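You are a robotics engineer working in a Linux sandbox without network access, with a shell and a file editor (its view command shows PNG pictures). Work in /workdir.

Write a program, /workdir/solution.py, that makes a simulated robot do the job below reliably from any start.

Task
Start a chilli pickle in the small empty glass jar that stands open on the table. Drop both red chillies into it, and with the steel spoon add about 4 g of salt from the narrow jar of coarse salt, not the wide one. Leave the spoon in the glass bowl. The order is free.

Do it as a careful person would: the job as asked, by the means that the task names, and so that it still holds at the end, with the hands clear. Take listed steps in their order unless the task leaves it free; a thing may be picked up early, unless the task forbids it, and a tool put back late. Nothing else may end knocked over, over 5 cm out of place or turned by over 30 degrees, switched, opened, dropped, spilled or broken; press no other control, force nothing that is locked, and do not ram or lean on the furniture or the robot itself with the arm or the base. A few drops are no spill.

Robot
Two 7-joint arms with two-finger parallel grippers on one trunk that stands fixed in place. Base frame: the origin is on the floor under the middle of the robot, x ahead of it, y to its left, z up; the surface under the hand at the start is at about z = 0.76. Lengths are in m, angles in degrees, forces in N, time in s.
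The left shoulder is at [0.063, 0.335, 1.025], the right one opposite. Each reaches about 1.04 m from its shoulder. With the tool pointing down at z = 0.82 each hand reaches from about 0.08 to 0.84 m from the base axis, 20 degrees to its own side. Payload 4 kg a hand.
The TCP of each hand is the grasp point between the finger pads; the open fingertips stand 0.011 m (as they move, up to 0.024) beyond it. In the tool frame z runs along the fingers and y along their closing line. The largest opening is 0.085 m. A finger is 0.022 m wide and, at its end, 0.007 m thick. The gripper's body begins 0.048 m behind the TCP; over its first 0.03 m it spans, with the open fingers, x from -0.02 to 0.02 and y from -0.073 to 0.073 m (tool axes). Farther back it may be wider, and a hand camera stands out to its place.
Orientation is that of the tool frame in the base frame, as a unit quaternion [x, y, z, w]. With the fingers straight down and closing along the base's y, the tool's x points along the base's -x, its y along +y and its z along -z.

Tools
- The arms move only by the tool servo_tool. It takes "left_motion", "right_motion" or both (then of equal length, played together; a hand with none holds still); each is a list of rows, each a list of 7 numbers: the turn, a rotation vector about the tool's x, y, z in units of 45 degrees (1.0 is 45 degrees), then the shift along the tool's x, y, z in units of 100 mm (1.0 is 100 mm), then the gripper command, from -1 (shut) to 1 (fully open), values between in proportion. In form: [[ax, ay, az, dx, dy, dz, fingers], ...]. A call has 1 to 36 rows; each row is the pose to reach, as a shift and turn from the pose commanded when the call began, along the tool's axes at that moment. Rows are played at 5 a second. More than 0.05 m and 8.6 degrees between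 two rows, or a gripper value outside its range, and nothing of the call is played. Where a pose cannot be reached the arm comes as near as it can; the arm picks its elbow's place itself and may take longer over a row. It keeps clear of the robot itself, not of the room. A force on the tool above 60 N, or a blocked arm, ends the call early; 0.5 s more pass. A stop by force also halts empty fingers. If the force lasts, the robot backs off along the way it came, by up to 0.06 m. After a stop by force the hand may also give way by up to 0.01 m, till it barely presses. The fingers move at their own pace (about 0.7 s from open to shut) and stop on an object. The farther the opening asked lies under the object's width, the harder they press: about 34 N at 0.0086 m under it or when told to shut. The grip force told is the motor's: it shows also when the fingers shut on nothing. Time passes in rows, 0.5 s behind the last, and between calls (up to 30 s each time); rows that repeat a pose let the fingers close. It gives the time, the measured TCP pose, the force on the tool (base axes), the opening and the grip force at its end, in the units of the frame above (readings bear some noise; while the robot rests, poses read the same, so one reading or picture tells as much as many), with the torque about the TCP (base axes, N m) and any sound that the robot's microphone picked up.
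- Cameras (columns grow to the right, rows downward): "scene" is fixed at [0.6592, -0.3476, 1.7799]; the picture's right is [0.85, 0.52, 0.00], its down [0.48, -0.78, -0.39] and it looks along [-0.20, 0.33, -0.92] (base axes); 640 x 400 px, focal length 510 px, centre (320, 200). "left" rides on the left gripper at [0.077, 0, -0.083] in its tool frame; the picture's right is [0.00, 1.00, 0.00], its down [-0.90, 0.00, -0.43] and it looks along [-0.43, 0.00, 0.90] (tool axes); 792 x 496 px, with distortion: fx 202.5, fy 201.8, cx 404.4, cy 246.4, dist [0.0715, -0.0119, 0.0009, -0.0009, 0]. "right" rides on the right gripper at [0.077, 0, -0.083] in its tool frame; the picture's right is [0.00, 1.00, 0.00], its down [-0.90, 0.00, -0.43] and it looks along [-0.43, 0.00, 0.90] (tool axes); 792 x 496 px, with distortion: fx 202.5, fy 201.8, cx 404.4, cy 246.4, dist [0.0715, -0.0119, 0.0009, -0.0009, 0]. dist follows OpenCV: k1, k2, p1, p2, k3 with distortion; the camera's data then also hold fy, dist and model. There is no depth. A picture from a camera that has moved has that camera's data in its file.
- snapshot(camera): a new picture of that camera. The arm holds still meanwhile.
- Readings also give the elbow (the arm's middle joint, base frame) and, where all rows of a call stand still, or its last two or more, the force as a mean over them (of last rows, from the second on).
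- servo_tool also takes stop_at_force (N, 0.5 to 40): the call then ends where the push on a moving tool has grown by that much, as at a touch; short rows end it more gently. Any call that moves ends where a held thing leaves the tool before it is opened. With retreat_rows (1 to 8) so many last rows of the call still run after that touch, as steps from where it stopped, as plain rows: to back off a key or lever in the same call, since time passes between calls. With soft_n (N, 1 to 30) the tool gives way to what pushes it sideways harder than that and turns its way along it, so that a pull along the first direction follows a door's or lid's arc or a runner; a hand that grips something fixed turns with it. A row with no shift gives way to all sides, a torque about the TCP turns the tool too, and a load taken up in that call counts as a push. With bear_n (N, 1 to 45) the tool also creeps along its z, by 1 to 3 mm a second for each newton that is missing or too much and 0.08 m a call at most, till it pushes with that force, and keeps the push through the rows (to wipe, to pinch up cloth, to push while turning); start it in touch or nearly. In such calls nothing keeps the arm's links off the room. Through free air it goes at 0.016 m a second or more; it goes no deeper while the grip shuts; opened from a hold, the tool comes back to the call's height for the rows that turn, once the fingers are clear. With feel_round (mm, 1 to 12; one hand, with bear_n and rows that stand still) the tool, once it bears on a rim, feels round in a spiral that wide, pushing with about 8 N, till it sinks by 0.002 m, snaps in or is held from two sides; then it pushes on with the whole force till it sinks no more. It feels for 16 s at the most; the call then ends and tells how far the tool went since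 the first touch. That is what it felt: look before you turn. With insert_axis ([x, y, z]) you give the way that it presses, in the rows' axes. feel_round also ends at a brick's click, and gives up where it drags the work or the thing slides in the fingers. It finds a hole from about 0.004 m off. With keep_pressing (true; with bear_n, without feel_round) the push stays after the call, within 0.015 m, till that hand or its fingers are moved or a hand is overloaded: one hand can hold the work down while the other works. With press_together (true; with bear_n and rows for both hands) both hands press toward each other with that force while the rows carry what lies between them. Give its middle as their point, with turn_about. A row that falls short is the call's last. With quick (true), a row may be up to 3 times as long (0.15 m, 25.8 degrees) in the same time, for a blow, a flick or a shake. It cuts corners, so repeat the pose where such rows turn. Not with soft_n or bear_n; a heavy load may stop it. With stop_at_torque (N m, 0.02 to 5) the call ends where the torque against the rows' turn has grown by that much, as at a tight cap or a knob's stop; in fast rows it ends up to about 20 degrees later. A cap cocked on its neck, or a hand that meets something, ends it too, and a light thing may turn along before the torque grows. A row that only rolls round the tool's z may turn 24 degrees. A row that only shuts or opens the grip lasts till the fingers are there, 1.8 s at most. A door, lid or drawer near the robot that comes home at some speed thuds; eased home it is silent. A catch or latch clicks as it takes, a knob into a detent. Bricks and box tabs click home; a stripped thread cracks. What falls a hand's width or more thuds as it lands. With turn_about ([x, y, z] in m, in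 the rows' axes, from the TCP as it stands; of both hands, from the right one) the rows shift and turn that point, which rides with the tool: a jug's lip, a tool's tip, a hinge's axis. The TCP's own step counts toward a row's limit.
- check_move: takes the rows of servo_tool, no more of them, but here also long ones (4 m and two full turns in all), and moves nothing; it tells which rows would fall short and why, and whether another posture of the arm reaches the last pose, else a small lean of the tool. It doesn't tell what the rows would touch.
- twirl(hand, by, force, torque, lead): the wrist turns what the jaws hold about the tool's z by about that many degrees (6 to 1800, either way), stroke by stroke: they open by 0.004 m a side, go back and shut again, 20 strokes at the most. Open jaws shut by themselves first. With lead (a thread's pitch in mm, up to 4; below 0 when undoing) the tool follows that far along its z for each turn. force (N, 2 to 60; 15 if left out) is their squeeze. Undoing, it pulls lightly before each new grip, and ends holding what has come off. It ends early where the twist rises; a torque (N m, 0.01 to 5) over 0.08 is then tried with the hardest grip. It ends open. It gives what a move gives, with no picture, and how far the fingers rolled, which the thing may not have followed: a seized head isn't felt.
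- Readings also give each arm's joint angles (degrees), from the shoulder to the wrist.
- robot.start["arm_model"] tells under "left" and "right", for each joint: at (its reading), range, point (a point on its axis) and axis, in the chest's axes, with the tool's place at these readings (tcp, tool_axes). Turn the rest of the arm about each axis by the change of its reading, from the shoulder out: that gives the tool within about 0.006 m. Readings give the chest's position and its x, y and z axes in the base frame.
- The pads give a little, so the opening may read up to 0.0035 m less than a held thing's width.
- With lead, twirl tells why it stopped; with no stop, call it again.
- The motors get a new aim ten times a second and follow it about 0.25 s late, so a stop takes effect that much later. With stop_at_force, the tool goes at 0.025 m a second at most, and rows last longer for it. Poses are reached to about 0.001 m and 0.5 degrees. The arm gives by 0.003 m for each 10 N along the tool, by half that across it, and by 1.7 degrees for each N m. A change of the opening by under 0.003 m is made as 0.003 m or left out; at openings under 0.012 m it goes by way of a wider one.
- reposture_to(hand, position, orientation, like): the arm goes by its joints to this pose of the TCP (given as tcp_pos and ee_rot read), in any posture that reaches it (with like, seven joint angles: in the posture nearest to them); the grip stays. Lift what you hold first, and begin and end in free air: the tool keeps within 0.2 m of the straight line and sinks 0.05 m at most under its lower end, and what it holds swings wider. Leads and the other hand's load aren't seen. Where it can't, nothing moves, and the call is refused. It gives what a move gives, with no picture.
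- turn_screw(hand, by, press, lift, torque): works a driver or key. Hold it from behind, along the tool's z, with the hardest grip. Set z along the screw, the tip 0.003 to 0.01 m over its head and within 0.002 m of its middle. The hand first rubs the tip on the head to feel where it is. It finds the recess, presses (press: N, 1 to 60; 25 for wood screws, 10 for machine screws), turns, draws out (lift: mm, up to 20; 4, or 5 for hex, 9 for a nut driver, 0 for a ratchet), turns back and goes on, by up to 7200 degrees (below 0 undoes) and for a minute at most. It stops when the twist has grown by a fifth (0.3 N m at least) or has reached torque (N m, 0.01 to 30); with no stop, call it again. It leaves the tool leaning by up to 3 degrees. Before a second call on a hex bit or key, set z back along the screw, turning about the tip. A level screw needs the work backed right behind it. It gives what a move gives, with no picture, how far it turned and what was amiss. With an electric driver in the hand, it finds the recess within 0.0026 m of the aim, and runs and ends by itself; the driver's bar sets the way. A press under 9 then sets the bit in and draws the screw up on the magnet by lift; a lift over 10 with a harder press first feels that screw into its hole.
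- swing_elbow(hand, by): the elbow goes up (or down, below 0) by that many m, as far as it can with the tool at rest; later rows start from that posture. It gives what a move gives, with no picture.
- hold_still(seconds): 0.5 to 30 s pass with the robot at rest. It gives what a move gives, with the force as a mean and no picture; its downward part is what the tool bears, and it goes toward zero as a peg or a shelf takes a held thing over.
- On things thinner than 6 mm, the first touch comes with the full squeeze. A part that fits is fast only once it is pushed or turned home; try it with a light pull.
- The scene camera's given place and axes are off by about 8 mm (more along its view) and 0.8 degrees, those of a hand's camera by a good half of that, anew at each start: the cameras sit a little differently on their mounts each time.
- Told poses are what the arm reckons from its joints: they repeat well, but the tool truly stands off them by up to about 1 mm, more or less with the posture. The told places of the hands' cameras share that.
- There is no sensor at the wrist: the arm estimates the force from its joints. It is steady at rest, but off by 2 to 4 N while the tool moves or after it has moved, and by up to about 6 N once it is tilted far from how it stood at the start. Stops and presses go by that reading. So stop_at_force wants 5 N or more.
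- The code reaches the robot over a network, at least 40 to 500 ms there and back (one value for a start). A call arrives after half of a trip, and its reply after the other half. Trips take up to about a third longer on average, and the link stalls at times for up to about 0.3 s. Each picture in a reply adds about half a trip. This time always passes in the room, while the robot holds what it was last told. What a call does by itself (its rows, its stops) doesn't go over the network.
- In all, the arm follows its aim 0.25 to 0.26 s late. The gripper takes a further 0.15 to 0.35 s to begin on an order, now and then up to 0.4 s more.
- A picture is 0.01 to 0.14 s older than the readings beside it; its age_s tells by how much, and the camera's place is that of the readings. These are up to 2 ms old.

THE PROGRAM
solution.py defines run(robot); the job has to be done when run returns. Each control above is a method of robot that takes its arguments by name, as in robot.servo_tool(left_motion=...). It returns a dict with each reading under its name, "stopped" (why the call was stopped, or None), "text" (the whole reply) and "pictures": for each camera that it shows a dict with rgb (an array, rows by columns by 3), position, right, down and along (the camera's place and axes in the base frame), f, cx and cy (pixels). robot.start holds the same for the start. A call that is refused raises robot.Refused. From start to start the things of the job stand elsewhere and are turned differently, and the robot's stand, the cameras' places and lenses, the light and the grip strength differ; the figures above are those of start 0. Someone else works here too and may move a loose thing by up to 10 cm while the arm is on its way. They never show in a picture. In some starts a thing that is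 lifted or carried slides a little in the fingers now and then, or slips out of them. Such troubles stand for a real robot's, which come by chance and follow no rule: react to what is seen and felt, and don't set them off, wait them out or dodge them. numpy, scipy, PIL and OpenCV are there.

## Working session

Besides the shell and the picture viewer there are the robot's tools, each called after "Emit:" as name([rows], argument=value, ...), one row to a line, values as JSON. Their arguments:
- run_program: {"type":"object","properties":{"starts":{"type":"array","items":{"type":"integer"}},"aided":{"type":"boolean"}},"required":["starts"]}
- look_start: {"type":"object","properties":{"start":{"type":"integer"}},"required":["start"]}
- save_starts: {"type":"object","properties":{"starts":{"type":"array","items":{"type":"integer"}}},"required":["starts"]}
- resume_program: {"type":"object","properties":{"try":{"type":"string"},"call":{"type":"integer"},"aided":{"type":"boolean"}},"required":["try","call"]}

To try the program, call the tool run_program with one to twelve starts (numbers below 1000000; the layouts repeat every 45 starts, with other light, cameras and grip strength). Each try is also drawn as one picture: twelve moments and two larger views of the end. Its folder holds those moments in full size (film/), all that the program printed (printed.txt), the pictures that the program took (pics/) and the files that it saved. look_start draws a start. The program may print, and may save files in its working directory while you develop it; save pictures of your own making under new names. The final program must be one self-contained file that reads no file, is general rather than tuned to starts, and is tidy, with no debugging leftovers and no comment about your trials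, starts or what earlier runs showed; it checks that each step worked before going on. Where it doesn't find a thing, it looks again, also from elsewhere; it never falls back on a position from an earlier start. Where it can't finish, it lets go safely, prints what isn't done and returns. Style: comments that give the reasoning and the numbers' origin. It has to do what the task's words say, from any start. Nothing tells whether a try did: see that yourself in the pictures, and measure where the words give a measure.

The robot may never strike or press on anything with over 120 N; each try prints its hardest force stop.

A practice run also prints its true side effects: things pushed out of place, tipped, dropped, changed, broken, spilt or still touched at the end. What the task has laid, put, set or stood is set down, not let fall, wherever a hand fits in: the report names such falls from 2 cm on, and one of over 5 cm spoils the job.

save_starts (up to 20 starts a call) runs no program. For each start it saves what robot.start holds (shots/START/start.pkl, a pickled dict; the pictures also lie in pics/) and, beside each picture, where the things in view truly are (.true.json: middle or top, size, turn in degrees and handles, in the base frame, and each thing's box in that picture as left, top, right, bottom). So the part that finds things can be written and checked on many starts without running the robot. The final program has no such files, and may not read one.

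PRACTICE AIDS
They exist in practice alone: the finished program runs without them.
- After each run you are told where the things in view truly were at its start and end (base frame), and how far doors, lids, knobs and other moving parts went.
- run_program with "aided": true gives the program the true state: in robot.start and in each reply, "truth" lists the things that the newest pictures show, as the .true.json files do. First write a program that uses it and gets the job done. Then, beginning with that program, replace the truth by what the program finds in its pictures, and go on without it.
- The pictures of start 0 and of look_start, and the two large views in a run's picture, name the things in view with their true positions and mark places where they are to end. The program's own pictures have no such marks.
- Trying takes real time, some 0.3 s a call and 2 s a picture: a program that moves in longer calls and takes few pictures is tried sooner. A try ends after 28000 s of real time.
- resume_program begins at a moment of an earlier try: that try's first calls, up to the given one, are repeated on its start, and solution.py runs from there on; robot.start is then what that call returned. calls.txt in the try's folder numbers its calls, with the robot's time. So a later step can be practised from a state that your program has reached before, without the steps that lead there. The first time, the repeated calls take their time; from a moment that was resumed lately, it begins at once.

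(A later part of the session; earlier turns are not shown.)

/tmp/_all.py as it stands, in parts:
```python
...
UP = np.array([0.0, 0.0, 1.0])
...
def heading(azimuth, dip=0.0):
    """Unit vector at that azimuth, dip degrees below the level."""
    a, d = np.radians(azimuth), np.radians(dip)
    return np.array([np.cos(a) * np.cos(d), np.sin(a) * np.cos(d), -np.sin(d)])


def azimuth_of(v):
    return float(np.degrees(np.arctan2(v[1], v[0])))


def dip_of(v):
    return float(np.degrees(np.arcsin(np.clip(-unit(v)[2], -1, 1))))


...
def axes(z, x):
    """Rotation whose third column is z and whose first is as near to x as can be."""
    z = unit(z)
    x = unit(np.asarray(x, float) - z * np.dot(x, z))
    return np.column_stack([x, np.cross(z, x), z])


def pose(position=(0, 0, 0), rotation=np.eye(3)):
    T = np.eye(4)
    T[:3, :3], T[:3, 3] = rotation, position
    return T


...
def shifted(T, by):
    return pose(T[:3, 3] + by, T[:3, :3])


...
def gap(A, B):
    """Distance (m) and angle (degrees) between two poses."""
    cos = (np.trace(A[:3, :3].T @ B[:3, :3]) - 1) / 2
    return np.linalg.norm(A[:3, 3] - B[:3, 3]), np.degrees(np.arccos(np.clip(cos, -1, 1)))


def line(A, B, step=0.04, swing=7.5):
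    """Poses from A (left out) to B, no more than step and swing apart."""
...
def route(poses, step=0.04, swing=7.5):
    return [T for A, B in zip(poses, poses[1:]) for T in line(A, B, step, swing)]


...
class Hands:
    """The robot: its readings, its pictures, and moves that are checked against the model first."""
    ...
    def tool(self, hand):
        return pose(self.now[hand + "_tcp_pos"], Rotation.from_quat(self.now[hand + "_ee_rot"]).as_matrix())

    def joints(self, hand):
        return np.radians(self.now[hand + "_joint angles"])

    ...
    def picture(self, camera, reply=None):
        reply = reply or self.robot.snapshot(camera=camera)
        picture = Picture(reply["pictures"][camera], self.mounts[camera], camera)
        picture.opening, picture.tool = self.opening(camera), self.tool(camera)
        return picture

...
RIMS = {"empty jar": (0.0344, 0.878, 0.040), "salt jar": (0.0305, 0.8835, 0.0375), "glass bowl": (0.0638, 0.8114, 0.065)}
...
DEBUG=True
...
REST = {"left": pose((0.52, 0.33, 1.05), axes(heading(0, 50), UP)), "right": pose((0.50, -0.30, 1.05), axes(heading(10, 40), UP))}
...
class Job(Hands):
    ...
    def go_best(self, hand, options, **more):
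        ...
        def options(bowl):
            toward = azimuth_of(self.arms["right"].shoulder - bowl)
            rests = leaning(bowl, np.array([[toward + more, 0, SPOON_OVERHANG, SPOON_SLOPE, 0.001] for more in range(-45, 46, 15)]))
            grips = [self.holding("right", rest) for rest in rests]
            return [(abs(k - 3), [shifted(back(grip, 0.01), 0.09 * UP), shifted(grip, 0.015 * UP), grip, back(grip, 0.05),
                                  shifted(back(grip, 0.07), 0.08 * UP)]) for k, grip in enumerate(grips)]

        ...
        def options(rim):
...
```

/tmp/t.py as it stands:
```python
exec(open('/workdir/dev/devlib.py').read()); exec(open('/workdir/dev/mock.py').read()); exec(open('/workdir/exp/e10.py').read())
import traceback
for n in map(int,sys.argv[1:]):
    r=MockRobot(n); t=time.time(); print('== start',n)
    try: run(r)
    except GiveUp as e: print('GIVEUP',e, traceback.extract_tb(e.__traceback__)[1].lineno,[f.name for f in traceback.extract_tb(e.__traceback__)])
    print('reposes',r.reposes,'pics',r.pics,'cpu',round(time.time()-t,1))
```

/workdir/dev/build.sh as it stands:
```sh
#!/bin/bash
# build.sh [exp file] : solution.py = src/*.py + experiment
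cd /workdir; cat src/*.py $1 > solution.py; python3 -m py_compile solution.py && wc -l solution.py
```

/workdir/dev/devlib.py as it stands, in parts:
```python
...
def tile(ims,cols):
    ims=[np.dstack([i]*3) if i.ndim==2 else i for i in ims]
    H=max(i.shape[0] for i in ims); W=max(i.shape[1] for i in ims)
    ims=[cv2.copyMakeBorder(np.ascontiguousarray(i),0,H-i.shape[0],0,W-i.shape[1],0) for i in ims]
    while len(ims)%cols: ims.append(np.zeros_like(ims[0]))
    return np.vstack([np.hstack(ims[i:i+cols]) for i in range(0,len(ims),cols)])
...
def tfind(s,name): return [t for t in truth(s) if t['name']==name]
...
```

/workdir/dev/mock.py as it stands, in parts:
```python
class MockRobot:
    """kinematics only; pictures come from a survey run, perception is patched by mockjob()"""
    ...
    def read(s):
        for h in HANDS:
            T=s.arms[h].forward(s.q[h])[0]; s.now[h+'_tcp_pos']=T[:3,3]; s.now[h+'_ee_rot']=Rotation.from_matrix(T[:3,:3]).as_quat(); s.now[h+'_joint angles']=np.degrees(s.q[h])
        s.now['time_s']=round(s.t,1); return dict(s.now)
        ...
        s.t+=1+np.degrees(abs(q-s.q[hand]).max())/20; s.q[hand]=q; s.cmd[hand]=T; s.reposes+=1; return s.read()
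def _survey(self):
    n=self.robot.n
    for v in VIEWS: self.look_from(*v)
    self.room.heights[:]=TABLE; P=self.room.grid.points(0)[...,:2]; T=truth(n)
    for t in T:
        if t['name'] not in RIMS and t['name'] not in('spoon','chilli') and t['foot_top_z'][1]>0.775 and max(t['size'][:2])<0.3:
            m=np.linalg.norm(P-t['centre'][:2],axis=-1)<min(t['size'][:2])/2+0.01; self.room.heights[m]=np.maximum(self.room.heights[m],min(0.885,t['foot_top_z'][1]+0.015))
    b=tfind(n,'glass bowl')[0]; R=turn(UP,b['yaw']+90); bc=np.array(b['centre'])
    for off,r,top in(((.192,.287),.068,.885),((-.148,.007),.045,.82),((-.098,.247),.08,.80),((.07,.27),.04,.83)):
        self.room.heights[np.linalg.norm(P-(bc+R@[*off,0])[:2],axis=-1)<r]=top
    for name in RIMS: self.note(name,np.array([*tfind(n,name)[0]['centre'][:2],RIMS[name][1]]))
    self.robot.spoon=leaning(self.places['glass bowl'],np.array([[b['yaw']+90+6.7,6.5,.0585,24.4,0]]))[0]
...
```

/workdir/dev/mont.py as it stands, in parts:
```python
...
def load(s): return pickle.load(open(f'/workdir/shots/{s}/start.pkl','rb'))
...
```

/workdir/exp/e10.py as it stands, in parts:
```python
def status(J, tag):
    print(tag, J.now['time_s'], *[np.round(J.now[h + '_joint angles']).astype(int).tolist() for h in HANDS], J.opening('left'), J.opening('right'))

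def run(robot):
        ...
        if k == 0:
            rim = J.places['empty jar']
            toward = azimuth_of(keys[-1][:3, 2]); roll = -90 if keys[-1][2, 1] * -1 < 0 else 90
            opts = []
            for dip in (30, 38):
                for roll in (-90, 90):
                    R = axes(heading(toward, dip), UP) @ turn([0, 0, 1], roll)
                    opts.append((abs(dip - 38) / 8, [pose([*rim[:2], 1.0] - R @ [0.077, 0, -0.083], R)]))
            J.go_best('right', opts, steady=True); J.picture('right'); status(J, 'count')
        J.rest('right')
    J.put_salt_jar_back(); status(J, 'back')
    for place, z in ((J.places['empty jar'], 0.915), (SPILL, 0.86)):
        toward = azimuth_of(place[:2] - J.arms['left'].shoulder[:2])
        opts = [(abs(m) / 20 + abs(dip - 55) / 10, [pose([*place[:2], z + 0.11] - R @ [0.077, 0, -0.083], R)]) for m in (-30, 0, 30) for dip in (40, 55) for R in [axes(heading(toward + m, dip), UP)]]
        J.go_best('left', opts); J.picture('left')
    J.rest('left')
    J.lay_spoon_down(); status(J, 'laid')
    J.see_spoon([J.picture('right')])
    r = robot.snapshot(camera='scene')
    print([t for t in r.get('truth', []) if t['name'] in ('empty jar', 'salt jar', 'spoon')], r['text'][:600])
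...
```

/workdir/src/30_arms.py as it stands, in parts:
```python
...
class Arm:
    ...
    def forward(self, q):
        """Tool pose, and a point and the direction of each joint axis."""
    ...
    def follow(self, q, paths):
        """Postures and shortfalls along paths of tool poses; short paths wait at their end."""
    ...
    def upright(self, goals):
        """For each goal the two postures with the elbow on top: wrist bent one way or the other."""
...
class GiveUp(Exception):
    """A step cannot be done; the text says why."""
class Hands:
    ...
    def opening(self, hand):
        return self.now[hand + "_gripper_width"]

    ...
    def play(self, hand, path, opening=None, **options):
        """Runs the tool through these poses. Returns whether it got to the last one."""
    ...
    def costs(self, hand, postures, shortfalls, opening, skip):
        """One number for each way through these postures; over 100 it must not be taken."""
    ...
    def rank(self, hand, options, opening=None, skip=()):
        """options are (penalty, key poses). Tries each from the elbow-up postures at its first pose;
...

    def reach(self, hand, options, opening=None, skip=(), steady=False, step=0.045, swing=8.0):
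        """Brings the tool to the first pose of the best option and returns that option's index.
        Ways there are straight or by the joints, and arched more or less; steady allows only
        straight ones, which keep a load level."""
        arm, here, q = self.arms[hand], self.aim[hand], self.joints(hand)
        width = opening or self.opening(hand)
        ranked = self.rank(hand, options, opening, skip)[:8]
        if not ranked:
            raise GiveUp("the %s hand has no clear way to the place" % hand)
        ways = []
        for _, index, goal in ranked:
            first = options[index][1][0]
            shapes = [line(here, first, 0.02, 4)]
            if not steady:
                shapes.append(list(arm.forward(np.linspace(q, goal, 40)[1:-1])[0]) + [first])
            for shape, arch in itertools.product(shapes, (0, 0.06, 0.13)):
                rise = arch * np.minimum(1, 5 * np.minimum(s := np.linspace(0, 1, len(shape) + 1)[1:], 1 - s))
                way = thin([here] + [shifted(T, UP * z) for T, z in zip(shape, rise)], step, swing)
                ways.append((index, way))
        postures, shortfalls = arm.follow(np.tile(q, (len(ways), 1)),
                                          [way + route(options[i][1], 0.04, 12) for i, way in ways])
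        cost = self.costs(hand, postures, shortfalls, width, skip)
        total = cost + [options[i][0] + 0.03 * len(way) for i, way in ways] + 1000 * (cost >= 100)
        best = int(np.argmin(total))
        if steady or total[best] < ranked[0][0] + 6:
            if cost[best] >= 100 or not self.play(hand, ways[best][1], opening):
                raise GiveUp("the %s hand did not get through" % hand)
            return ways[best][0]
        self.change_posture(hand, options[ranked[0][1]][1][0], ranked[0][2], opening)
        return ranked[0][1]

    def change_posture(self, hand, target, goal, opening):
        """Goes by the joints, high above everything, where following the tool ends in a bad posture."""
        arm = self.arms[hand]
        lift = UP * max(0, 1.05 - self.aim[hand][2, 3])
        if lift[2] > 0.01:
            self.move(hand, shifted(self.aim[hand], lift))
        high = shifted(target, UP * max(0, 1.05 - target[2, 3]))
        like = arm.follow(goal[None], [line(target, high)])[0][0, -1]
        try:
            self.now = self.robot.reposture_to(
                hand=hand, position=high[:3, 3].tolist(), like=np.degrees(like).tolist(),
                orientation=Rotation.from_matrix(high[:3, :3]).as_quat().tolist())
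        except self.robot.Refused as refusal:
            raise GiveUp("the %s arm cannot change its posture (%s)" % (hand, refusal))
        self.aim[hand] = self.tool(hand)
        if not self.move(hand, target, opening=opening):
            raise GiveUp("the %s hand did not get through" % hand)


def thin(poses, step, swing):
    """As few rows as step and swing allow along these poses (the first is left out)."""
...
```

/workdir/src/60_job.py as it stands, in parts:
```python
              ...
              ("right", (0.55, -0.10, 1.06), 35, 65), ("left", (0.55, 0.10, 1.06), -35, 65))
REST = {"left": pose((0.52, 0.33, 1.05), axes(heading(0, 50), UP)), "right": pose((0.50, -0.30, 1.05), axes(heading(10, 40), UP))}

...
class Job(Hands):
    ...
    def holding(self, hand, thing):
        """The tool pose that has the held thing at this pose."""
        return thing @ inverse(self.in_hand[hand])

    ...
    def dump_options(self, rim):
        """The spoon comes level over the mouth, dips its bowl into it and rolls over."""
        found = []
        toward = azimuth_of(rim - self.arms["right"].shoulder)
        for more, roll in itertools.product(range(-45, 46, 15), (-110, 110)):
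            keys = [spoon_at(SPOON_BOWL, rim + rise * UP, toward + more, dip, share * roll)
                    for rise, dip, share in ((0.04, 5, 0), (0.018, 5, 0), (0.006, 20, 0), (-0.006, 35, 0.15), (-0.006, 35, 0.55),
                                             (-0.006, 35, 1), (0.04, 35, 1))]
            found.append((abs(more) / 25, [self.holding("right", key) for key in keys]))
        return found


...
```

```bash
cd /workdir && python3 - <<'E'
import re
f='src/60_job.py'; s=open(f).read()
s=s.replace('''"right": pose((0.50, -0.30, 1.05), axes(heading(10, 40), UP))}''','''"right": pose((0.57, -0.28, 1.05), axes(heading(58, 15), UP))}''')
s=s.replace('''for more, roll in itertools.product(range(-45, 46, 15), (-110, 110)):''','''for more, roll in itertools.product(range(-15, 76, 15), (-110, 110)):''')
s=s.replace('''found.append((abs(more) / 25, [self.holding("right", key) for key in keys]))''','''found.append((abs(more - 40) / 25, [self.holding("right", key) for key in keys]))''')
open(f,'w').write(s)
E
python3 /tmp/t.py 1 6 3 4 2>&1 | tail -60
```

```text
jar 58.8 [3, 44, -1, 108, 1, -42, 1] [-42, 33, -16, 112, 101, -69, -39] 0.07400000000000001 0.0125
   stations [0.4 0.4 0.4 0.4 0.4 0.5] [0.66 0.08 1.04] -23
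tilted 64.3 [22, 28, -7, 94, 36, 24, 45] [-42, 33, -16, 112, 101, -69, -39] 0.07400000000000001 0.0125
scooped 77.2 [22, 28, -7, 94, 36, 24, 45] [-26, 49, -29, 114, 82, -60, -17] 0.07400000000000001 0.0125
dumped 96.2 [-11, 31, 4, 138, 11, -60, -4] [-18, 49, -27, 83, 130, -43, 38] 0.07400000000000001 0.0125
count 100.0 [-11, 31, 4, 138, 11, -60, -4] [6, 65, -11, 37, 139, -57, -12] 0.07400000000000001 0.0125
tilted 110.0 [21, 29, -8, 94, 36, 24, 45] [-38, 32, -11, 112, 100, -71, -38] 0.07400000000000001 0.0125
scooped 122.7 [21, 29, -8, 94, 36, 24, 45] [-22, 47, -23, 114, 81, -64, -18] 0.07400000000000001 0.0125
dumped 141.7 [-11, 31, 4, 138, 11, -60, -4] [-9, 40, 2, 127, 71, -51, 94] 0.07400000000000001 0.0125
back 158.3 [4, 45, 1, 125, 1, -60, -1] [-27, 31, 5, 112, 97, -79, -37] 0.085 0.0125
laid 177.3 [15, -2, 14, 122, 1, 20, -1] [37, 34, -4, 132, 0, -51, 2] 0.085 0.036
[] 
reposes 0 pics 31 cpu 2.3
== start 6
survey 16.6 [-2, 32, -9, 87, -7, 13, 15] [5, 23, -8, 104, -30, 7, 37] 0.085 0.085
spoon 48.8 [-2, -1, -2, 122, -1, 20, 1] [-73, 83, -101, 110, 40, 29, 41] 0.085 0.0125
jar 58.6 [12, 61, -1, 64, 1, -15, 0] [-73, 83, -101, 110, 40, 29, 41] 0.07400000000000001 0.0125
   stations [3.2 3.5 3.5 3.6 3.8 3.8] [0.66 0.16 1.04] -31
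tilted 64.5 [25, 25, 17, 101, 148, -19, -56] [-73, 83, -101, 110, 40, 29, 41] 0.07400000000000001 0.0125
scooped 78.0 [25, 25, 17, 101, 148, -19, -56] [-28, 63, -61, 124, 37, -40, 33] 0.07400000000000001 0.0125
dumped 97.0 [-19, 32, -7, 138, 8, -59, 2] [-4, 39, -21, 104, 49, -15, 87] 0.07400000000000001 0.0125
count 100.8 [-19, 32, -7, 138, 8, -59, 2] [-8, 68, -59, 54, 53, 28, 92] 0.07400000000000001 0.0125
tilted 109.8 [-25, 40, -64, 99, 73, 37, 38] [-74, 74, -92, 110, 13, 24, 66] 0.07400000000000001 0.0125
scooped 123.1 [-25, 40, -64, 99, 73, 37, 38] [-33, 77, -77, 124, 17, -32, 63] 0.07400000000000001 0.0125
dumped 142.1 [-19, 32, -7, 138, 7, -59, 3] [-40, 49, -41, 126, 60, -23, 115] 0.07400000000000001 0.0125
back 159.9 [6, 56, -11, 87, -4, -33, 13] [-74, 77, -94, 110, 22, 25, 57] 0.085 0.0125
laid 179.3 [23, -2, 23, 122, 3, 20, -2] [9, 39, -37, 137, -12, -58, 26] 0.085 0.036
[] 
reposes 0 pics 31 cpu 2.5
== start 3
survey 16.8 [-2, 32, -9, 87, -8, 13, 15] [3, 23, -11, 104, -18, 6, 26] 0.085 0.085
spoon 50.2 [-6, -1, -6, 121, -1, 20, 1] [-43, 33, -18, 112, 102, -68, -39] 0.085 0.0125
jar 60.2 [19, 51, -2, 88, 0, -30, 2] [-43, 33, -18, 112, 102, -68, -39] 0.07400000000000001 0.0125
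   stations [0.4 0.5 0.5 0.5 0.5 0.5] [0.66 0.08 1.04] -23
tilted 65.5 [19, 29, -11, 94, 40, 25, 42] [-43, 33, -18, 112, 102, -68, -39] 0.07400000000000001 0.0125
scooped 78.4 [19, 29, -11, 94, 40, 25, 42] [-27, 49, -30, 113, 83, -59, -17] 0.07400000000000001 0.0125
dumped 97.6 [-8, 31, 8, 138, 12, -60, -7] [-20, 35, 0, 107, 108, -58, -155] 0.07400000000000001 0.0125
count 101.4 [-8, 31, 8, 138, 12, -60, -7] [-1, 33, -10, 108, 98, -36, -145] 0.07400000000000001 0.0125
tilted 110.8 [19, 29, -12, 94, 41, 25, 41] [-35, 32, -6, 112, 99, -74, -38] 0.07400000000000001 0.0125
scooped 123.5 [19, 29, -12, 94, 41, 25, 41] [-19, 46, -19, 114, 80, -67, -19] 0.07400000000000001 0.0125
dumped 142.5 [-7, 31, 10, 138, 13, -60, -8] [-7, 40, 6, 127, 72, -53, 93] 0.07400000000000001 0.0125
back 164.6 [21, 49, 1, 108, 1, -46, -1] [-21, 32, 13, 112, 95, -84, -37] 0.085 0.0125
GIVEUP the left hand has no clear way to the place 50 ['<module>', 'run', 'go_best', 'reach']
reposes 1 pics 25 cpu 1.9
== start 4
survey 16.6 [-2, 32, -9, 87, -8, 13, 16] [6, 23, -7, 104, -33, 7, 40] 0.085 0.085
spoon 51.0 [-10, -1, -10, 121, -2, 20, 2] [-41, 33, -15, 111, 101, -69, -39] 0.085 0.0125
jar 60.8 [3, 62, -1, 62, 0, -14, 1] [-41, 33, -15, 111, 101, -69, -39] 0.07400000000000001 0.0125
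   stations [0.4 0.4 0.4 0.4 0.4 0.4] [0.66 0.08 1.04] -23
tilted 67.1 [22, 28, -6, 94, 35, 24, 46] [-41, 33, -15, 111, 101, -69, -39] 0.07400000000000001 0.0125
scooped 80.0 [22, 28, -6, 94, 35, 24, 46] [-25, 48, -28, 113, 82, -60, -17] 0.07400000000000001 0.0125
dumped 99.2 [-12, 31, 2, 138, 10, -60, -3] [-9, 50, -29, 83, 132, -42, 37] 0.07400000000000001 0.0125
count 103.0 [-12, 31, 2, 138, 10, -60, -3] [16, 65, -13, 37, 140, -57, -12] 0.07400000000000001 0.0125
tilted 113.0 [22, 28, -6, 94, 35, 24, 46] [-38, 32, -10, 112, 100, -72, -38] 0.07400000000000001 0.0125
scooped 125.7 [22, 28, -6, 94, 35, 24, 46] [-22, 47, -23, 113, 81, -64, -18] 0.07400000000000001 0.0125
dumped 144.7 [-12, 31, 3, 138, 10, -60, -4] [-9, 40, 3, 127, 71, -51, 94] 0.07400000000000001 0.0125
back 162.1 [4, 56, 0, 86, 1, -32, -1] [-27, 32, 5, 112, 97, -79, -37] 0.085 0.0125
laid 181.9 [7, -2, 7, 122, 0, 20, 0] [43, 37, -2, 120, 1, -43, 1] 0.085 0.036
[] 
reposes 0 pics 31 cpu 2.4
```

```bash
cd /workdir
cat > dev/t.py <<'E'
import sys
exec(open('/workdir/dev/devlib.py').read()); exec(open('/workdir/dev/mock.py').read()); exec(open(sys.argv[1]).read())
import traceback
if os.environ.get('V'):
    _p=Hands.play
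    def _play(self,hand,path,*a,**k):
        r=_p(self,hand,path,*a,**k); T=self.tool(hand)
        print('     play',hand,len(path),T[:3,3].round(2),round(azimuth_of(T[:3,2])),round(dip_of(T[:3,2])),np.degrees(self.joints(hand)).round().astype(int).tolist(),[f.name for f in traceback.extract_stack()][2:5]); return r
    Hands.play=_play
for n in map(int,sys.argv[2:]):
    r=MockRobot(n); t=time.time(); print('== start',n)
    try: run(r)
    except GiveUp as e: print('GIVEUP',e, traceback.extract_tb(e.__traceback__)[1].lineno,[f.name for f in traceback.extract_tb(e.__traceback__)])
    print('reposes',r.reposes,'pics',r.pics,'cpu',round(time.time()-t,1))
E
python3 -c "
import pickle
s=pickle.load(open('shots/1/start.pkl','rb'))
print(s['arm_model']['left']['range'],s['arm_model']['right']['range'])"
V=1 python3 dev/t.py exp/e10.py 6 2>&1 | head -30
```

```text
[[-175.0, 175.0], [-126.0, 126.0], [-175.0, 175.0], [2.0, 145.0], [-175.0, 175.0], [-117.0, 117.0], [-175.0, 175.0]] [[-175.0, 175.0], [-126.0, 126.0], [-175.0, 175.0], [2.0, 145.0], [-175.0, 175.0], [-117.0, 117.0], [-175.0, 175.0]]
== start 6
     play left 24 [0.48 0.27 1.04] -8 56 [-2, -3, -10, 121, -2, 28, 2] ['_survey', 'look_from', 'go_best']
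     play right 21 [ 0.46 -0.22  1.04] 15 56 [10, -5, -5, 123, -1, 28, 1] ['_survey', 'look_from', 'go_best']
     play right 6 [ 0.68 -0.17  1.02] 20 42 [5, 23, -8, 104, -30, 7, 37] ['_survey', 'look_from', 'go_best']
     play left 8 [0.78 0.25 1.02] -12 42 [-2, 32, -9, 87, -7, 13, 15] ['_survey', 'look_from', 'go_best']
survey 16.6 [-2, 32, -9, 87, -7, 13, 15] [5, 23, -8, 104, -30, 7, 37] 0.085 0.085
     play left 5 [0.7  0.12 0.91] 13 70 [35, 46, 23, 69, -7, 51, -31] ['take_spoon', 'turn_spoon', 'go_best']
     play left 5 [0.72 0.12 0.84] 13 70 [33, 53, 22, 68, -9, 45, -30] ['take_spoon', 'turn_spoon', 'go']
     play left 1 [0.72 0.12 0.84] 13 70 [33, 53, 22, 68, -9, 45, -30] ['take_spoon', 'turn_spoon', '_grasp']
     play left 3 [0.72 0.12 0.85] 13 70 [33, 52, 22, 67, -8, 46, -30] ['take_spoon', 'turn_spoon', 'go']
     play left 19 [0.58 0.05 0.85] -127 70 [5, 57, -33, 62, 9, 70, 99] ['take_spoon', 'turn_spoon', 'go']
     play left 3 [0.58 0.05 0.84] -127 70 [5, 58, -33, 63, 9, 69, 99] ['take_spoon', 'turn_spoon', 'go']
     play left 1 [0.58 0.05 0.84] -127 70 [5, 58, -33, 63, 9, 69, 99] ['take_spoon', 'turn_spoon', '_release']
     play left 3 [0.59 0.06 0.94] -127 70 [4, 53, -34, 53, 7, 83, 99] ['take_spoon', 'turn_spoon', 'go']
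     play left 19 [0.52 0.33 1.05] 0 50 [-2, -1, -2, 122, -1, 20, 1] ['take_spoon', 'rest', 'go_best']
     play right 8 [ 0.53 -0.02  0.88] 53 24 [-15, 56, -44, 132, 19, -46, 36] ['take_spoon', 'go_best', 'reach']
     play right 7 [0.57 0.03 0.83] 53 24 [-7, 64, -41, 120, 17, -46, 38] ['take_spoon', 'go', 'move']
     play right 1 [0.57 0.03 0.83] 53 24 [-7, 64, -41, 120, 17, -46, 38] ['take_spoon', '_grasp', 'grasp']
     play right 5 [0.57 0.03 0.93] 53 24 [-11, 50, -47, 122, 13, -36, 33] ['take_spoon', 'go', 'move']
     play right 10 [ 0.57 -0.28  1.05] 58 15 [-73, 83, -101, 110, 40, 29, 41] ['take_spoon', 'rest', 'go_best']
spoon 48.8 [-2, -1, -2, 122, -1, 20, 1] [-73, 83, -101, 110, 40, 29, 41] 0.085 0.0125
     play left 11 [0.87 0.14 0.86] -14 20 [12, 61, -1, 87, 1, -37, 1] ['take_salt_jar', 'come_to', 'go_best']
     play left 8 [0.95 0.12 0.81] -14 20 [13, 74, -1, 61, 1, -25, 0] ['take_salt_jar', 'go', 'move']
     play left 1 [0.95 0.12 0.81] -14 20 [13, 74, -1, 61, 1, -25, 0] ['take_salt_jar', '_grasp', 'grasp']
     play left 7 [0.95 0.12 0.94] -14 20 [12, 61, -1, 64, 1, -15, 0] ['take_salt_jar', 'go', 'move']
jar 58.6 [12, 61, -1, 64, 1, -15, 0] [-73, 83, -101, 110, 40, 29, 41] 0.07400000000000001 0.0125
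   stations [3.2 3.5 3.5 3.6 3.8 3.8] [0.66 0.16 1.04] -31
     play left 23 [0.66 0.17 0.98] -18 52 [25, 25, 17, 101, 148, -19, -56] ['go', 'move', '_play']
tilted 64.5 [25, 25, 17, 101, 148, -19, -56] [-73, 83, -101, 110, 40, 29, 41] 0.07400000000000001 0.0125
     play right 7 [ 0.54 -0.04  1.05] 59 15 [-40, 50, -73, 125, 31, -21, 26] ['go', 'move', '_play']
```

```bash
cd /workdir && python3 - <<'E'
f='src/30_arms.py'; s=open(f).read()
a=s.index('    def reach(self'); b=s.index('    def change_posture')
new='''    def reach(self, hand, options, opening=None, skip=(), steady=False, step=0.045, swing=8.0):
        """Brings the tool to the first pose of the best option and returns that option's index.
        Ways there are straight or by the joints, and arched more or less; steady allows only
        straight ones, which keep a load level."""
        arm, here, q = self.arms[hand], self.aim[hand], self.joints(hand)
        width = opening or self.opening(hand)
        ranked = self.rank(hand, options, opening, skip)
        if not ranked:
            raise GiveUp("the %s hand has no clear way to the place" % hand)
        ways = []
        for _, index, goal in ranked[:10]:
            first = options[index][1][0]
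            shapes = [line(here, first, 0.02, 4)]
            if not steady:
                shapes.append(list(arm.forward(np.linspace(q, goal, 40)[1:-1])[0]) + [first])
            for shape, arch in itertools.product(shapes, (0, 0.06, 0.13)):
                rise = arch * np.minimum(1, 5 * np.minimum(s := np.linspace(0, 1, len(shape) + 1)[1:], 1 - s))
                ways.append((index, thin([here] + [shifted(T, UP * z) for T, z in zip(shape, rise)], step, swing)))
        postures, shortfalls = arm.follow(np.tile(q, (len(ways), 1)), [way for _, way in ways])
        cost = self.costs(hand, postures, shortfalls, width, skip)
        # With the elbow raised on arrival, what comes after depends only on which way the wrist is bent.
        after = {(index, goal[5] > 0): total for total, index, goal in ranked}
        total = cost + 1000 * (cost >= 100) + [after.get((index, end[5] > 0), 1000) + 0.03 * len(way)
                                              for (index, way), end in zip(ways, postures[:, -1])]
        index, way = ways[int(np.argmin(total))]
        if total.min() < (1000 if steady else ranked[0][0] + 12):
            if not self.play(hand, way, opening):
                raise GiveUp("the %s hand did not get through" % hand)
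            self.raise_elbow(hand)
            if steady or self.can(hand, options[index][1], skip):
                return index
        elif steady:
            raise GiveUp("the %s hand has no level way to the place" % hand)
        self.change_posture(hand, options[ranked[0][1]][1][0], ranked[0][2], opening)
        return ranked[0][1]

    def can(self, hand, keys, skip=()):
        """Whether the tool can go through these poses from the present posture."""
        way = self.arms[hand].follow(self.joints(hand)[None], [route([self.aim[hand], *keys], 0.04, 12)])
        return self.costs(hand, *way, self.opening(hand), skip)[0] < 100

    def raise_elbow(self, hand):
        """Following the tool lets the elbow drift aside, and the more so the further it has drifted."""
        arm = self.arms[hand]
        elbows = arm.forward(np.vstack([arm.upright([self.aim[hand]])[0], self.joints(hand)]))[1][:, 3]
        if elbows[0, 2] - elbows[1, 2] > 0.015:
            self.now = self.robot.swing_elbow(hand=hand, by=float(elbows[0, 2] - elbows[1, 2]))
            if DEBUG: print('   elbow', hand, (elbows[0] - elbows[1]).round(3), np.degrees(self.joints(hand)).round(), gap(self.aim[hand], self.tool(hand)), self.now['time_s'])

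'''
s=s[:a]+new+s[b:]
open(f,'w').write(s)
f='dev/mock.py'; s=open(f).read()
s=s.replace('''def _survey(self):''','''def _swing(s,hand,by):
    u=s.arms[hand].upright([s.cmd[hand]]); s.q[hand]=u[0 if s.q[hand][5]>0 else 1]; s.t+=3; return s.read()
MockRobot.swing_elbow=_swing
def _survey(self):''')
open(f,'w').write(s)
E
python3 dev/t.py exp/e10.py 6 5 7 8 2>&1 | grep -v "^survey\|^jar"
```

```text
== start 6
   elbow right [-0.046  0.172  0.061] [  8.  45. -10. 132.  36. -59.   4.] (np.float64(0.00023328213865908673), np.float64(0.16537231836130553)) 43.6
spoon 52.0 [-11, -1, -10, 121, -1, 20, 2] [-33, 32, -5, 112, 99, -75, -38] 0.085 0.0125
   stations [0.2 0.2 0.2 0.2 0.3 0.3] [0.66 0.08 1.04] -23
tilted 67.9 [21, 29, -9, 94, 38, 25, 44] [-33, 32, -5, 112, 99, -75, -38] 0.07400000000000001 0.0125
scooped 80.8 [21, 29, -9, 94, 38, 25, 44] [-18, 46, -17, 113, 80, -68, -19] 0.07400000000000001 0.0125
dumped 100.2 [-9, 31, 6, 138, 11, -60, -5] [-9, 51, -11, 73, 121, -52, 37] 0.07400000000000001 0.0125
count 103.8 [-9, 31, 6, 138, 11, -60, -5] [7, 78, -2, 13, 125, -65, -15] 0.07400000000000001 0.0125
tilted 113.2 [20, 29, -9, 94, 38, 25, 43] [-38, 32, -11, 112, 100, -72, -38] 0.07400000000000001 0.0125
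scooped 125.9 [20, 29, -9, 94, 38, 25, 43] [-22, 47, -23, 113, 81, -64, -18] 0.07400000000000001 0.0125
dumped 144.9 [-9, 31, 7, 138, 12, -60, -6] [-9, 40, 2, 127, 71, -51, 94] 0.07400000000000001 0.0125
back 162.7 [13, 55, 0, 87, 2, -33, -1] [-27, 31, 5, 112, 97, -79, -37] 0.085 0.0125
laid 181.5 [7, -2, 7, 122, 0, 20, 0] [13, 34, -2, 131, 43, -53, -10] 0.085 0.036
[] 
reposes 0 pics 31 cpu 2.5
== start 5
spoon 50.4 [-8, -1, -7, 121, -1, 20, 1] [-39, 32, -13, 112, 100, -71, -39] 0.085 0.0125
   stations [0.3 0.3 0.4 0.4 0.4 0.4] [0.66 0.08 1.04] -23
tilted 65.1 [22, 28, -7, 94, 36, 24, 45] [-39, 32, -13, 112, 100, -71, -39] 0.07400000000000001 0.0125
scooped 78.0 [22, 28, -7, 94, 36, 24, 45] [-23, 48, -25, 113, 82, -62, -18] 0.07400000000000001 0.0125
dumped 98.2 [-11, 31, 4, 138, 11, -60, -4] [-10, 59, -12, 54, 129, -55, 25] 0.07400000000000001 0.0125
GIVEUP the right hand has no level way to the place 44 ['<module>', 'run', 'go_best', 'reach']
reposes 0 pics 17 cpu 1.6
== start 7
   elbow right [-0.035  0.129  0.033] [  8.  45. -10. 133.  35. -59.   4.] (np.float64(0.0009265070875593741), np.float64(0.16801575113957382)) 44.0
spoon 52.4 [-10, -1, -10, 121, -1, 20, 2] [-33, 32, -5, 112, 99, -75, -38] 0.085 0.0125
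   stations [1.2 1.6 2.1 2.5 3.  3.1] [0.66 0.08 1.04] -8
tilted 68.5 [62, 37, 49, 92, 165, -29, -111] [-33, 32, -5, 112, 99, -75, -38] 0.07400000000000001 0.0125
scooped 81.4 [62, 37, 49, 92, 165, -29, -111] [-17, 54, -15, 87, 102, -77, -41] 0.07400000000000001 0.0125
GIVEUP the left hand has no level way to the place 28 ['<module>', 'run', 'go_best', 'reach']
reposes 0 pics 16 cpu 1.3
== start 8
   elbow right [-0.042  0.035  0.016] [ 26.  48. -25. 127.  -8. -59.  21.] (np.float64(0.0008189095345751167), np.float64(0.05857310037451019)) 44.8
spoon 54.2 [-14, -1, -14, 121, -2, 20, 2] [-44, 33, -20, 112, 102, -67, -39] 0.085 0.0125
   stations [0.4 0.5 0.5 0.5 0.6 0.6] [0.74 0.24 1.04] -8
tilted 69.7 [4, 33, -11, 87, 37, 28, 46] [-44, 33, -20, 112, 102, -67, -39] 0.07400000000000001 0.0125
scooped 83.6 [4, 33, -11, 87, 37, 28, 46] [-6, 65, -30, 66, 106, -58, -54] 0.07400000000000001 0.0125
   elbow right [0.033 0.148 0.03 ] [ -6.  57.   8. 101.  85. -89. -22.] (np.float64(0.000605952083246534), np.float64(0.04653660210768381)) 99.1
dumped 105.4 [-15, 31, -1, 138, 9, -59, -1] [6, 39, 13, 98, 102, -64, 60] 0.07400000000000001 0.0125
count 109.2 [-15, 31, -1, 138, 9, -59, -1] [20, 53, 16, 64, 107, -60, 10] 0.07400000000000001 0.0125
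tilted 118.2 [4, 33, -12, 87, 38, 28, 45] [-17, 32, 19, 113, 94, -86, -37] 0.07400000000000001 0.0125
scooped 131.9 [4, 33, -12, 87, 38, 28, 45] [8, 61, 1, 67, 84, -75, -52] 0.07400000000000001 0.0125
dumped 151.3 [-14, 31, 0, 138, 10, -60, -2] [9, 42, 28, 128, 72, -67, 88] 0.07400000000000001 0.0125
back 168.9 [0, 49, -14, 111, 25, -47, 1] [-10, 33, 29, 113, 92, -92, -36] 0.085 0.0125
laid 188.3 [49, -4, 48, 123, 10, 20, -9] [55, 36, 18, 127, 9, -48, -14] 0.085 0.036
[] 
reposes 0 pics 31 cpu 2.4
```

```bash
cd /workdir && python3 - <<'E'
f='exp/e10.py'; s=open(f).read()
s=s.replace("""            J.go_best('right', opts, steady=True); J.picture('right'); status(J, 'count')""","""            try: J.go_best('right', opts, steady=True); J.picture('right'); status(J, 'count')
            except GiveUp as e: print(e)""")
s=s.replace("""        J.go_best('left', opts); J.picture('left')""","""        try: J.go_best('left', opts); J.picture('left')
        except GiveUp as e: print(e)""")
open(f,'w').write(s)
E
python3 dev/t.py exp/e10.py 1 3 4 6 2>&1 | grep -v "^survey\|^jar\|^tilted\|^scooped" ; dev/build.sh exp/e10.py; for s in 1 3 4 6; do python3 -c "
exec(open('dev/devlib.py').read())
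print($s,[ (n,np.round(tfind($s,n)[0]['centre'],3).tolist()) for n in RIMS])"; done
```

```text
== start 1
   elbow right [-0.052  0.055  0.018] [ 22.  48. -25. 133.  -8. -65.  21.] (np.float64(0.0003161562604188712), np.float64(0.03672452186871503)) 44.2
spoon 53.2 [-9, -1, -9, 121, -1, 20, 2] [-44, 33, -20, 112, 102, -67, -39] 0.085 0.0125
   stations [0.4 0.5 0.5 0.5 0.5 0.6] [0.74 0.24 1.04] -8
   elbow right [0.028 0.133 0.028] [ -7.  61.   7.  88.  81. -86. -32.] (np.float64(0.00045888848480922056), np.float64(0.03591297928121613)) 96.1
dumped 102.4 [-13, 31, 2, 138, 10, -60, -3] [5, 46, 13, 84, 103, -64, 50] 0.07400000000000001 0.0125
count 106.2 [-13, 31, 2, 138, 10, -60, -3] [15, 65, 19, 38, 109, -65, -5] 0.07400000000000001 0.0125
dumped 148.3 [-12, 31, 3, 138, 11, -60, -4] [9, 42, 27, 128, 72, -66, 88] 0.07400000000000001 0.0125
back 164.9 [3, 45, -1, 125, 1, -60, 0] [-11, 33, 28, 113, 92, -91, -36] 0.085 0.0125
laid 183.9 [16, -2, 16, 122, 1, 20, -1] [52, 34, 17, 133, 8, -52, -12] 0.085 0.036
[] 
reposes 0 pics 31 cpu 2.4
== start 3
   elbow right [-0.055  0.058  0.019] [ 22.  48. -25. 133.  -8. -65.  20.] (np.float64(0.0009457597517078431), np.float64(0.08324906537239005)) 44.6
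spoon 53.6 [-14, -1, -13, 121, -2, 20, 2] [-44, 33, -20, 111, 103, -67, -39] 0.085 0.0125
   stations [0.5 0.5 0.5 0.5 0.6 0.6] [0.74 0.24 1.04] -8
dumped 102.8 [-9, 31, 6, 138, 12, -60, -6] [-44, 41, -37, 108, 126, -39, 53] 0.07400000000000001 0.0125
count 106.6 [-9, 31, 6, 138, 12, -60, -6] [-16, 48, -24, 79, 134, -40, 7] 0.07400000000000001 0.0125
dumped 148.7 [-7, 31, 9, 138, 12, -60, -7] [-17, 40, -8, 127, 71, -45, 97] 0.07400000000000001 0.0125
back 170.7 [20, 49, 0, 108, 1, -46, 0] [-21, 32, 13, 112, 95, -84, -37] 0.085 0.0125
the left hand has no clear way to the place
   elbow left [-0.043 -0.074  0.018] [ 28.  48.  -0.  80. -45.  32.  75.] (np.float64(0.0009378587785803526), np.float64(0.055973878545973486)) 177.0
laid 191.2 [36, -3, 35, 123, 6, 20, -5] [42, 33, 3, 132, 2, -52, -3] 0.085 0.036
[] 
reposes 1 pics 30 cpu 2.1
== start 4
   elbow right [-0.047  0.031  0.022] [ 29.  49. -23. 121.  -8. -54.  21.] (np.float64(0.0018507246948168523), np.float64(0.2994289052620982)) 44.6
spoon 54.2 [-15, -1, -15, 121, -2, 20, 2] [-44, 33, -19, 111, 102, -67, -39] 0.085 0.0125
   stations [0.4 0.5 0.5 0.5 0.5 0.5] [0.74 0.24 1.04] -8
   elbow right [0.006 0.118 0.032] [ -1.  61.   1.  88.  85. -81. -31.] (np.float64(0.0013247143065708825), np.float64(0.17285583385212552)) 98.5
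dumped 104.8 [-12, 31, 2, 138, 10, -60, -3] [10, 45, 5, 84, 107, -59, 49] 0.07400000000000001 0.0125
count 108.6 [-12, 31, 2, 138, 10, -60, -3] [23, 64, 13, 38, 115, -63, -6] 0.07400000000000001 0.0125
dumped 150.7 [-11, 31, 4, 138, 11, -60, -4] [4, 41, 21, 128, 72, -62, 90] 0.07400000000000001 0.0125
back 168.1 [4, 56, 1, 86, 2, -32, -2] [-14, 33, 22, 113, 93, -88, -37] 0.085 0.0125
laid 187.7 [6, -2, 6, 122, 0, 20, 0] [53, 37, 11, 120, 7, -43, -10] 0.085 0.036
[] 
reposes 0 pics 31 cpu 2.3
== start 6
   elbow right [-0.046  0.172  0.061] [  8.  45. -10. 132.  36. -59.   4.] (np.float64(0.00023328213865908673), np.float64(0.16537231836130553)) 43.6
spoon 52.0 [-11, -1, -10, 121, -1, 20, 2] [-33, 32, -5, 112, 99, -75, -38] 0.085 0.0125
   stations [0.2 0.2 0.2 0.2 0.3 0.3] [0.66 0.08 1.04] -23
dumped 100.2 [-9, 31, 6, 138, 11, -60, -5] [-9, 51, -11, 73, 121, -52, 37] 0.07400000000000001 0.0125
count 103.8 [-9, 31, 6, 138, 11, -60, -5] [7, 78, -2, 13, 125, -65, -15] 0.07400000000000001 0.0125
dumped 144.9 [-9, 31, 7, 138, 12, -60, -6] [-9, 40, 2, 127, 71, -51, 94] 0.07400000000000001 0.0125
back 162.7 [13, 55, 0, 87, 2, -33, -1] [-27, 31, 5, 112, 97, -79, -37] 0.085 0.0125
laid 181.5 [7, -2, 7, 122, 0, 20, 0] [13, 34, -2, 131, 43, -53, -10] 0.085 0.036
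[] 
reposes 0 pics 31 cpu 2.4
1284 solution.py
1 [('empty jar', [0.725, -0.021, 0.819]), ('salt jar', [0.791, 0.277, 0.821]), ('glass bowl', [0.638, 0.158, 0.787])]
3 [('empty jar', [0.633, -0.161, 0.819]), ('salt jar', [0.83, 0.035, 0.821]), ('glass bowl', [0.638, 0.158, 0.787])]
4 [('empty jar', [0.664, 0.085, 0.819]), ('salt jar', [0.982, 0.264, 0.821]), ('glass bowl', [0.638, 0.258, 0.787])]
6 [('empty jar', [0.783, -0.034, 0.819]), ('salt jar', [0.954, 0.12, 0.821]), ('glass bowl', [0.638, 0.108, 0.787])]
```

```bash
cd /workdir && for s in 5 7 8 9; do python3 -c "
exec(open('dev/devlib.py').read())
print($s,[ (n,np.round(tfind($s,n)[0]['centre'],3).tolist()) for n in RIMS])"; done
```

```text
5 [('empty jar', [0.87, -0.073, 0.819]), ('salt jar', [0.818, 0.228, 0.821]), ('glass bowl', [0.688, 0.108, 0.787])]
7 [('empty jar', [0.849, -0.075, 0.819]), ('salt jar', [0.904, 0.263, 0.821]), ('glass bowl', [0.638, 0.108, 0.787])]
8 [('empty jar', [0.635, -0.004, 0.819]), ('salt jar', [0.796, 0.047, 0.821]), ('glass bowl', [0.638, 0.208, 0.787])]
9 [('empty jar', [0.819, 0.101, 0.819]), ('salt jar', [0.81, 0.363, 0.821]), ('glass bowl', [0.638, 0.208, 0.787])]
```

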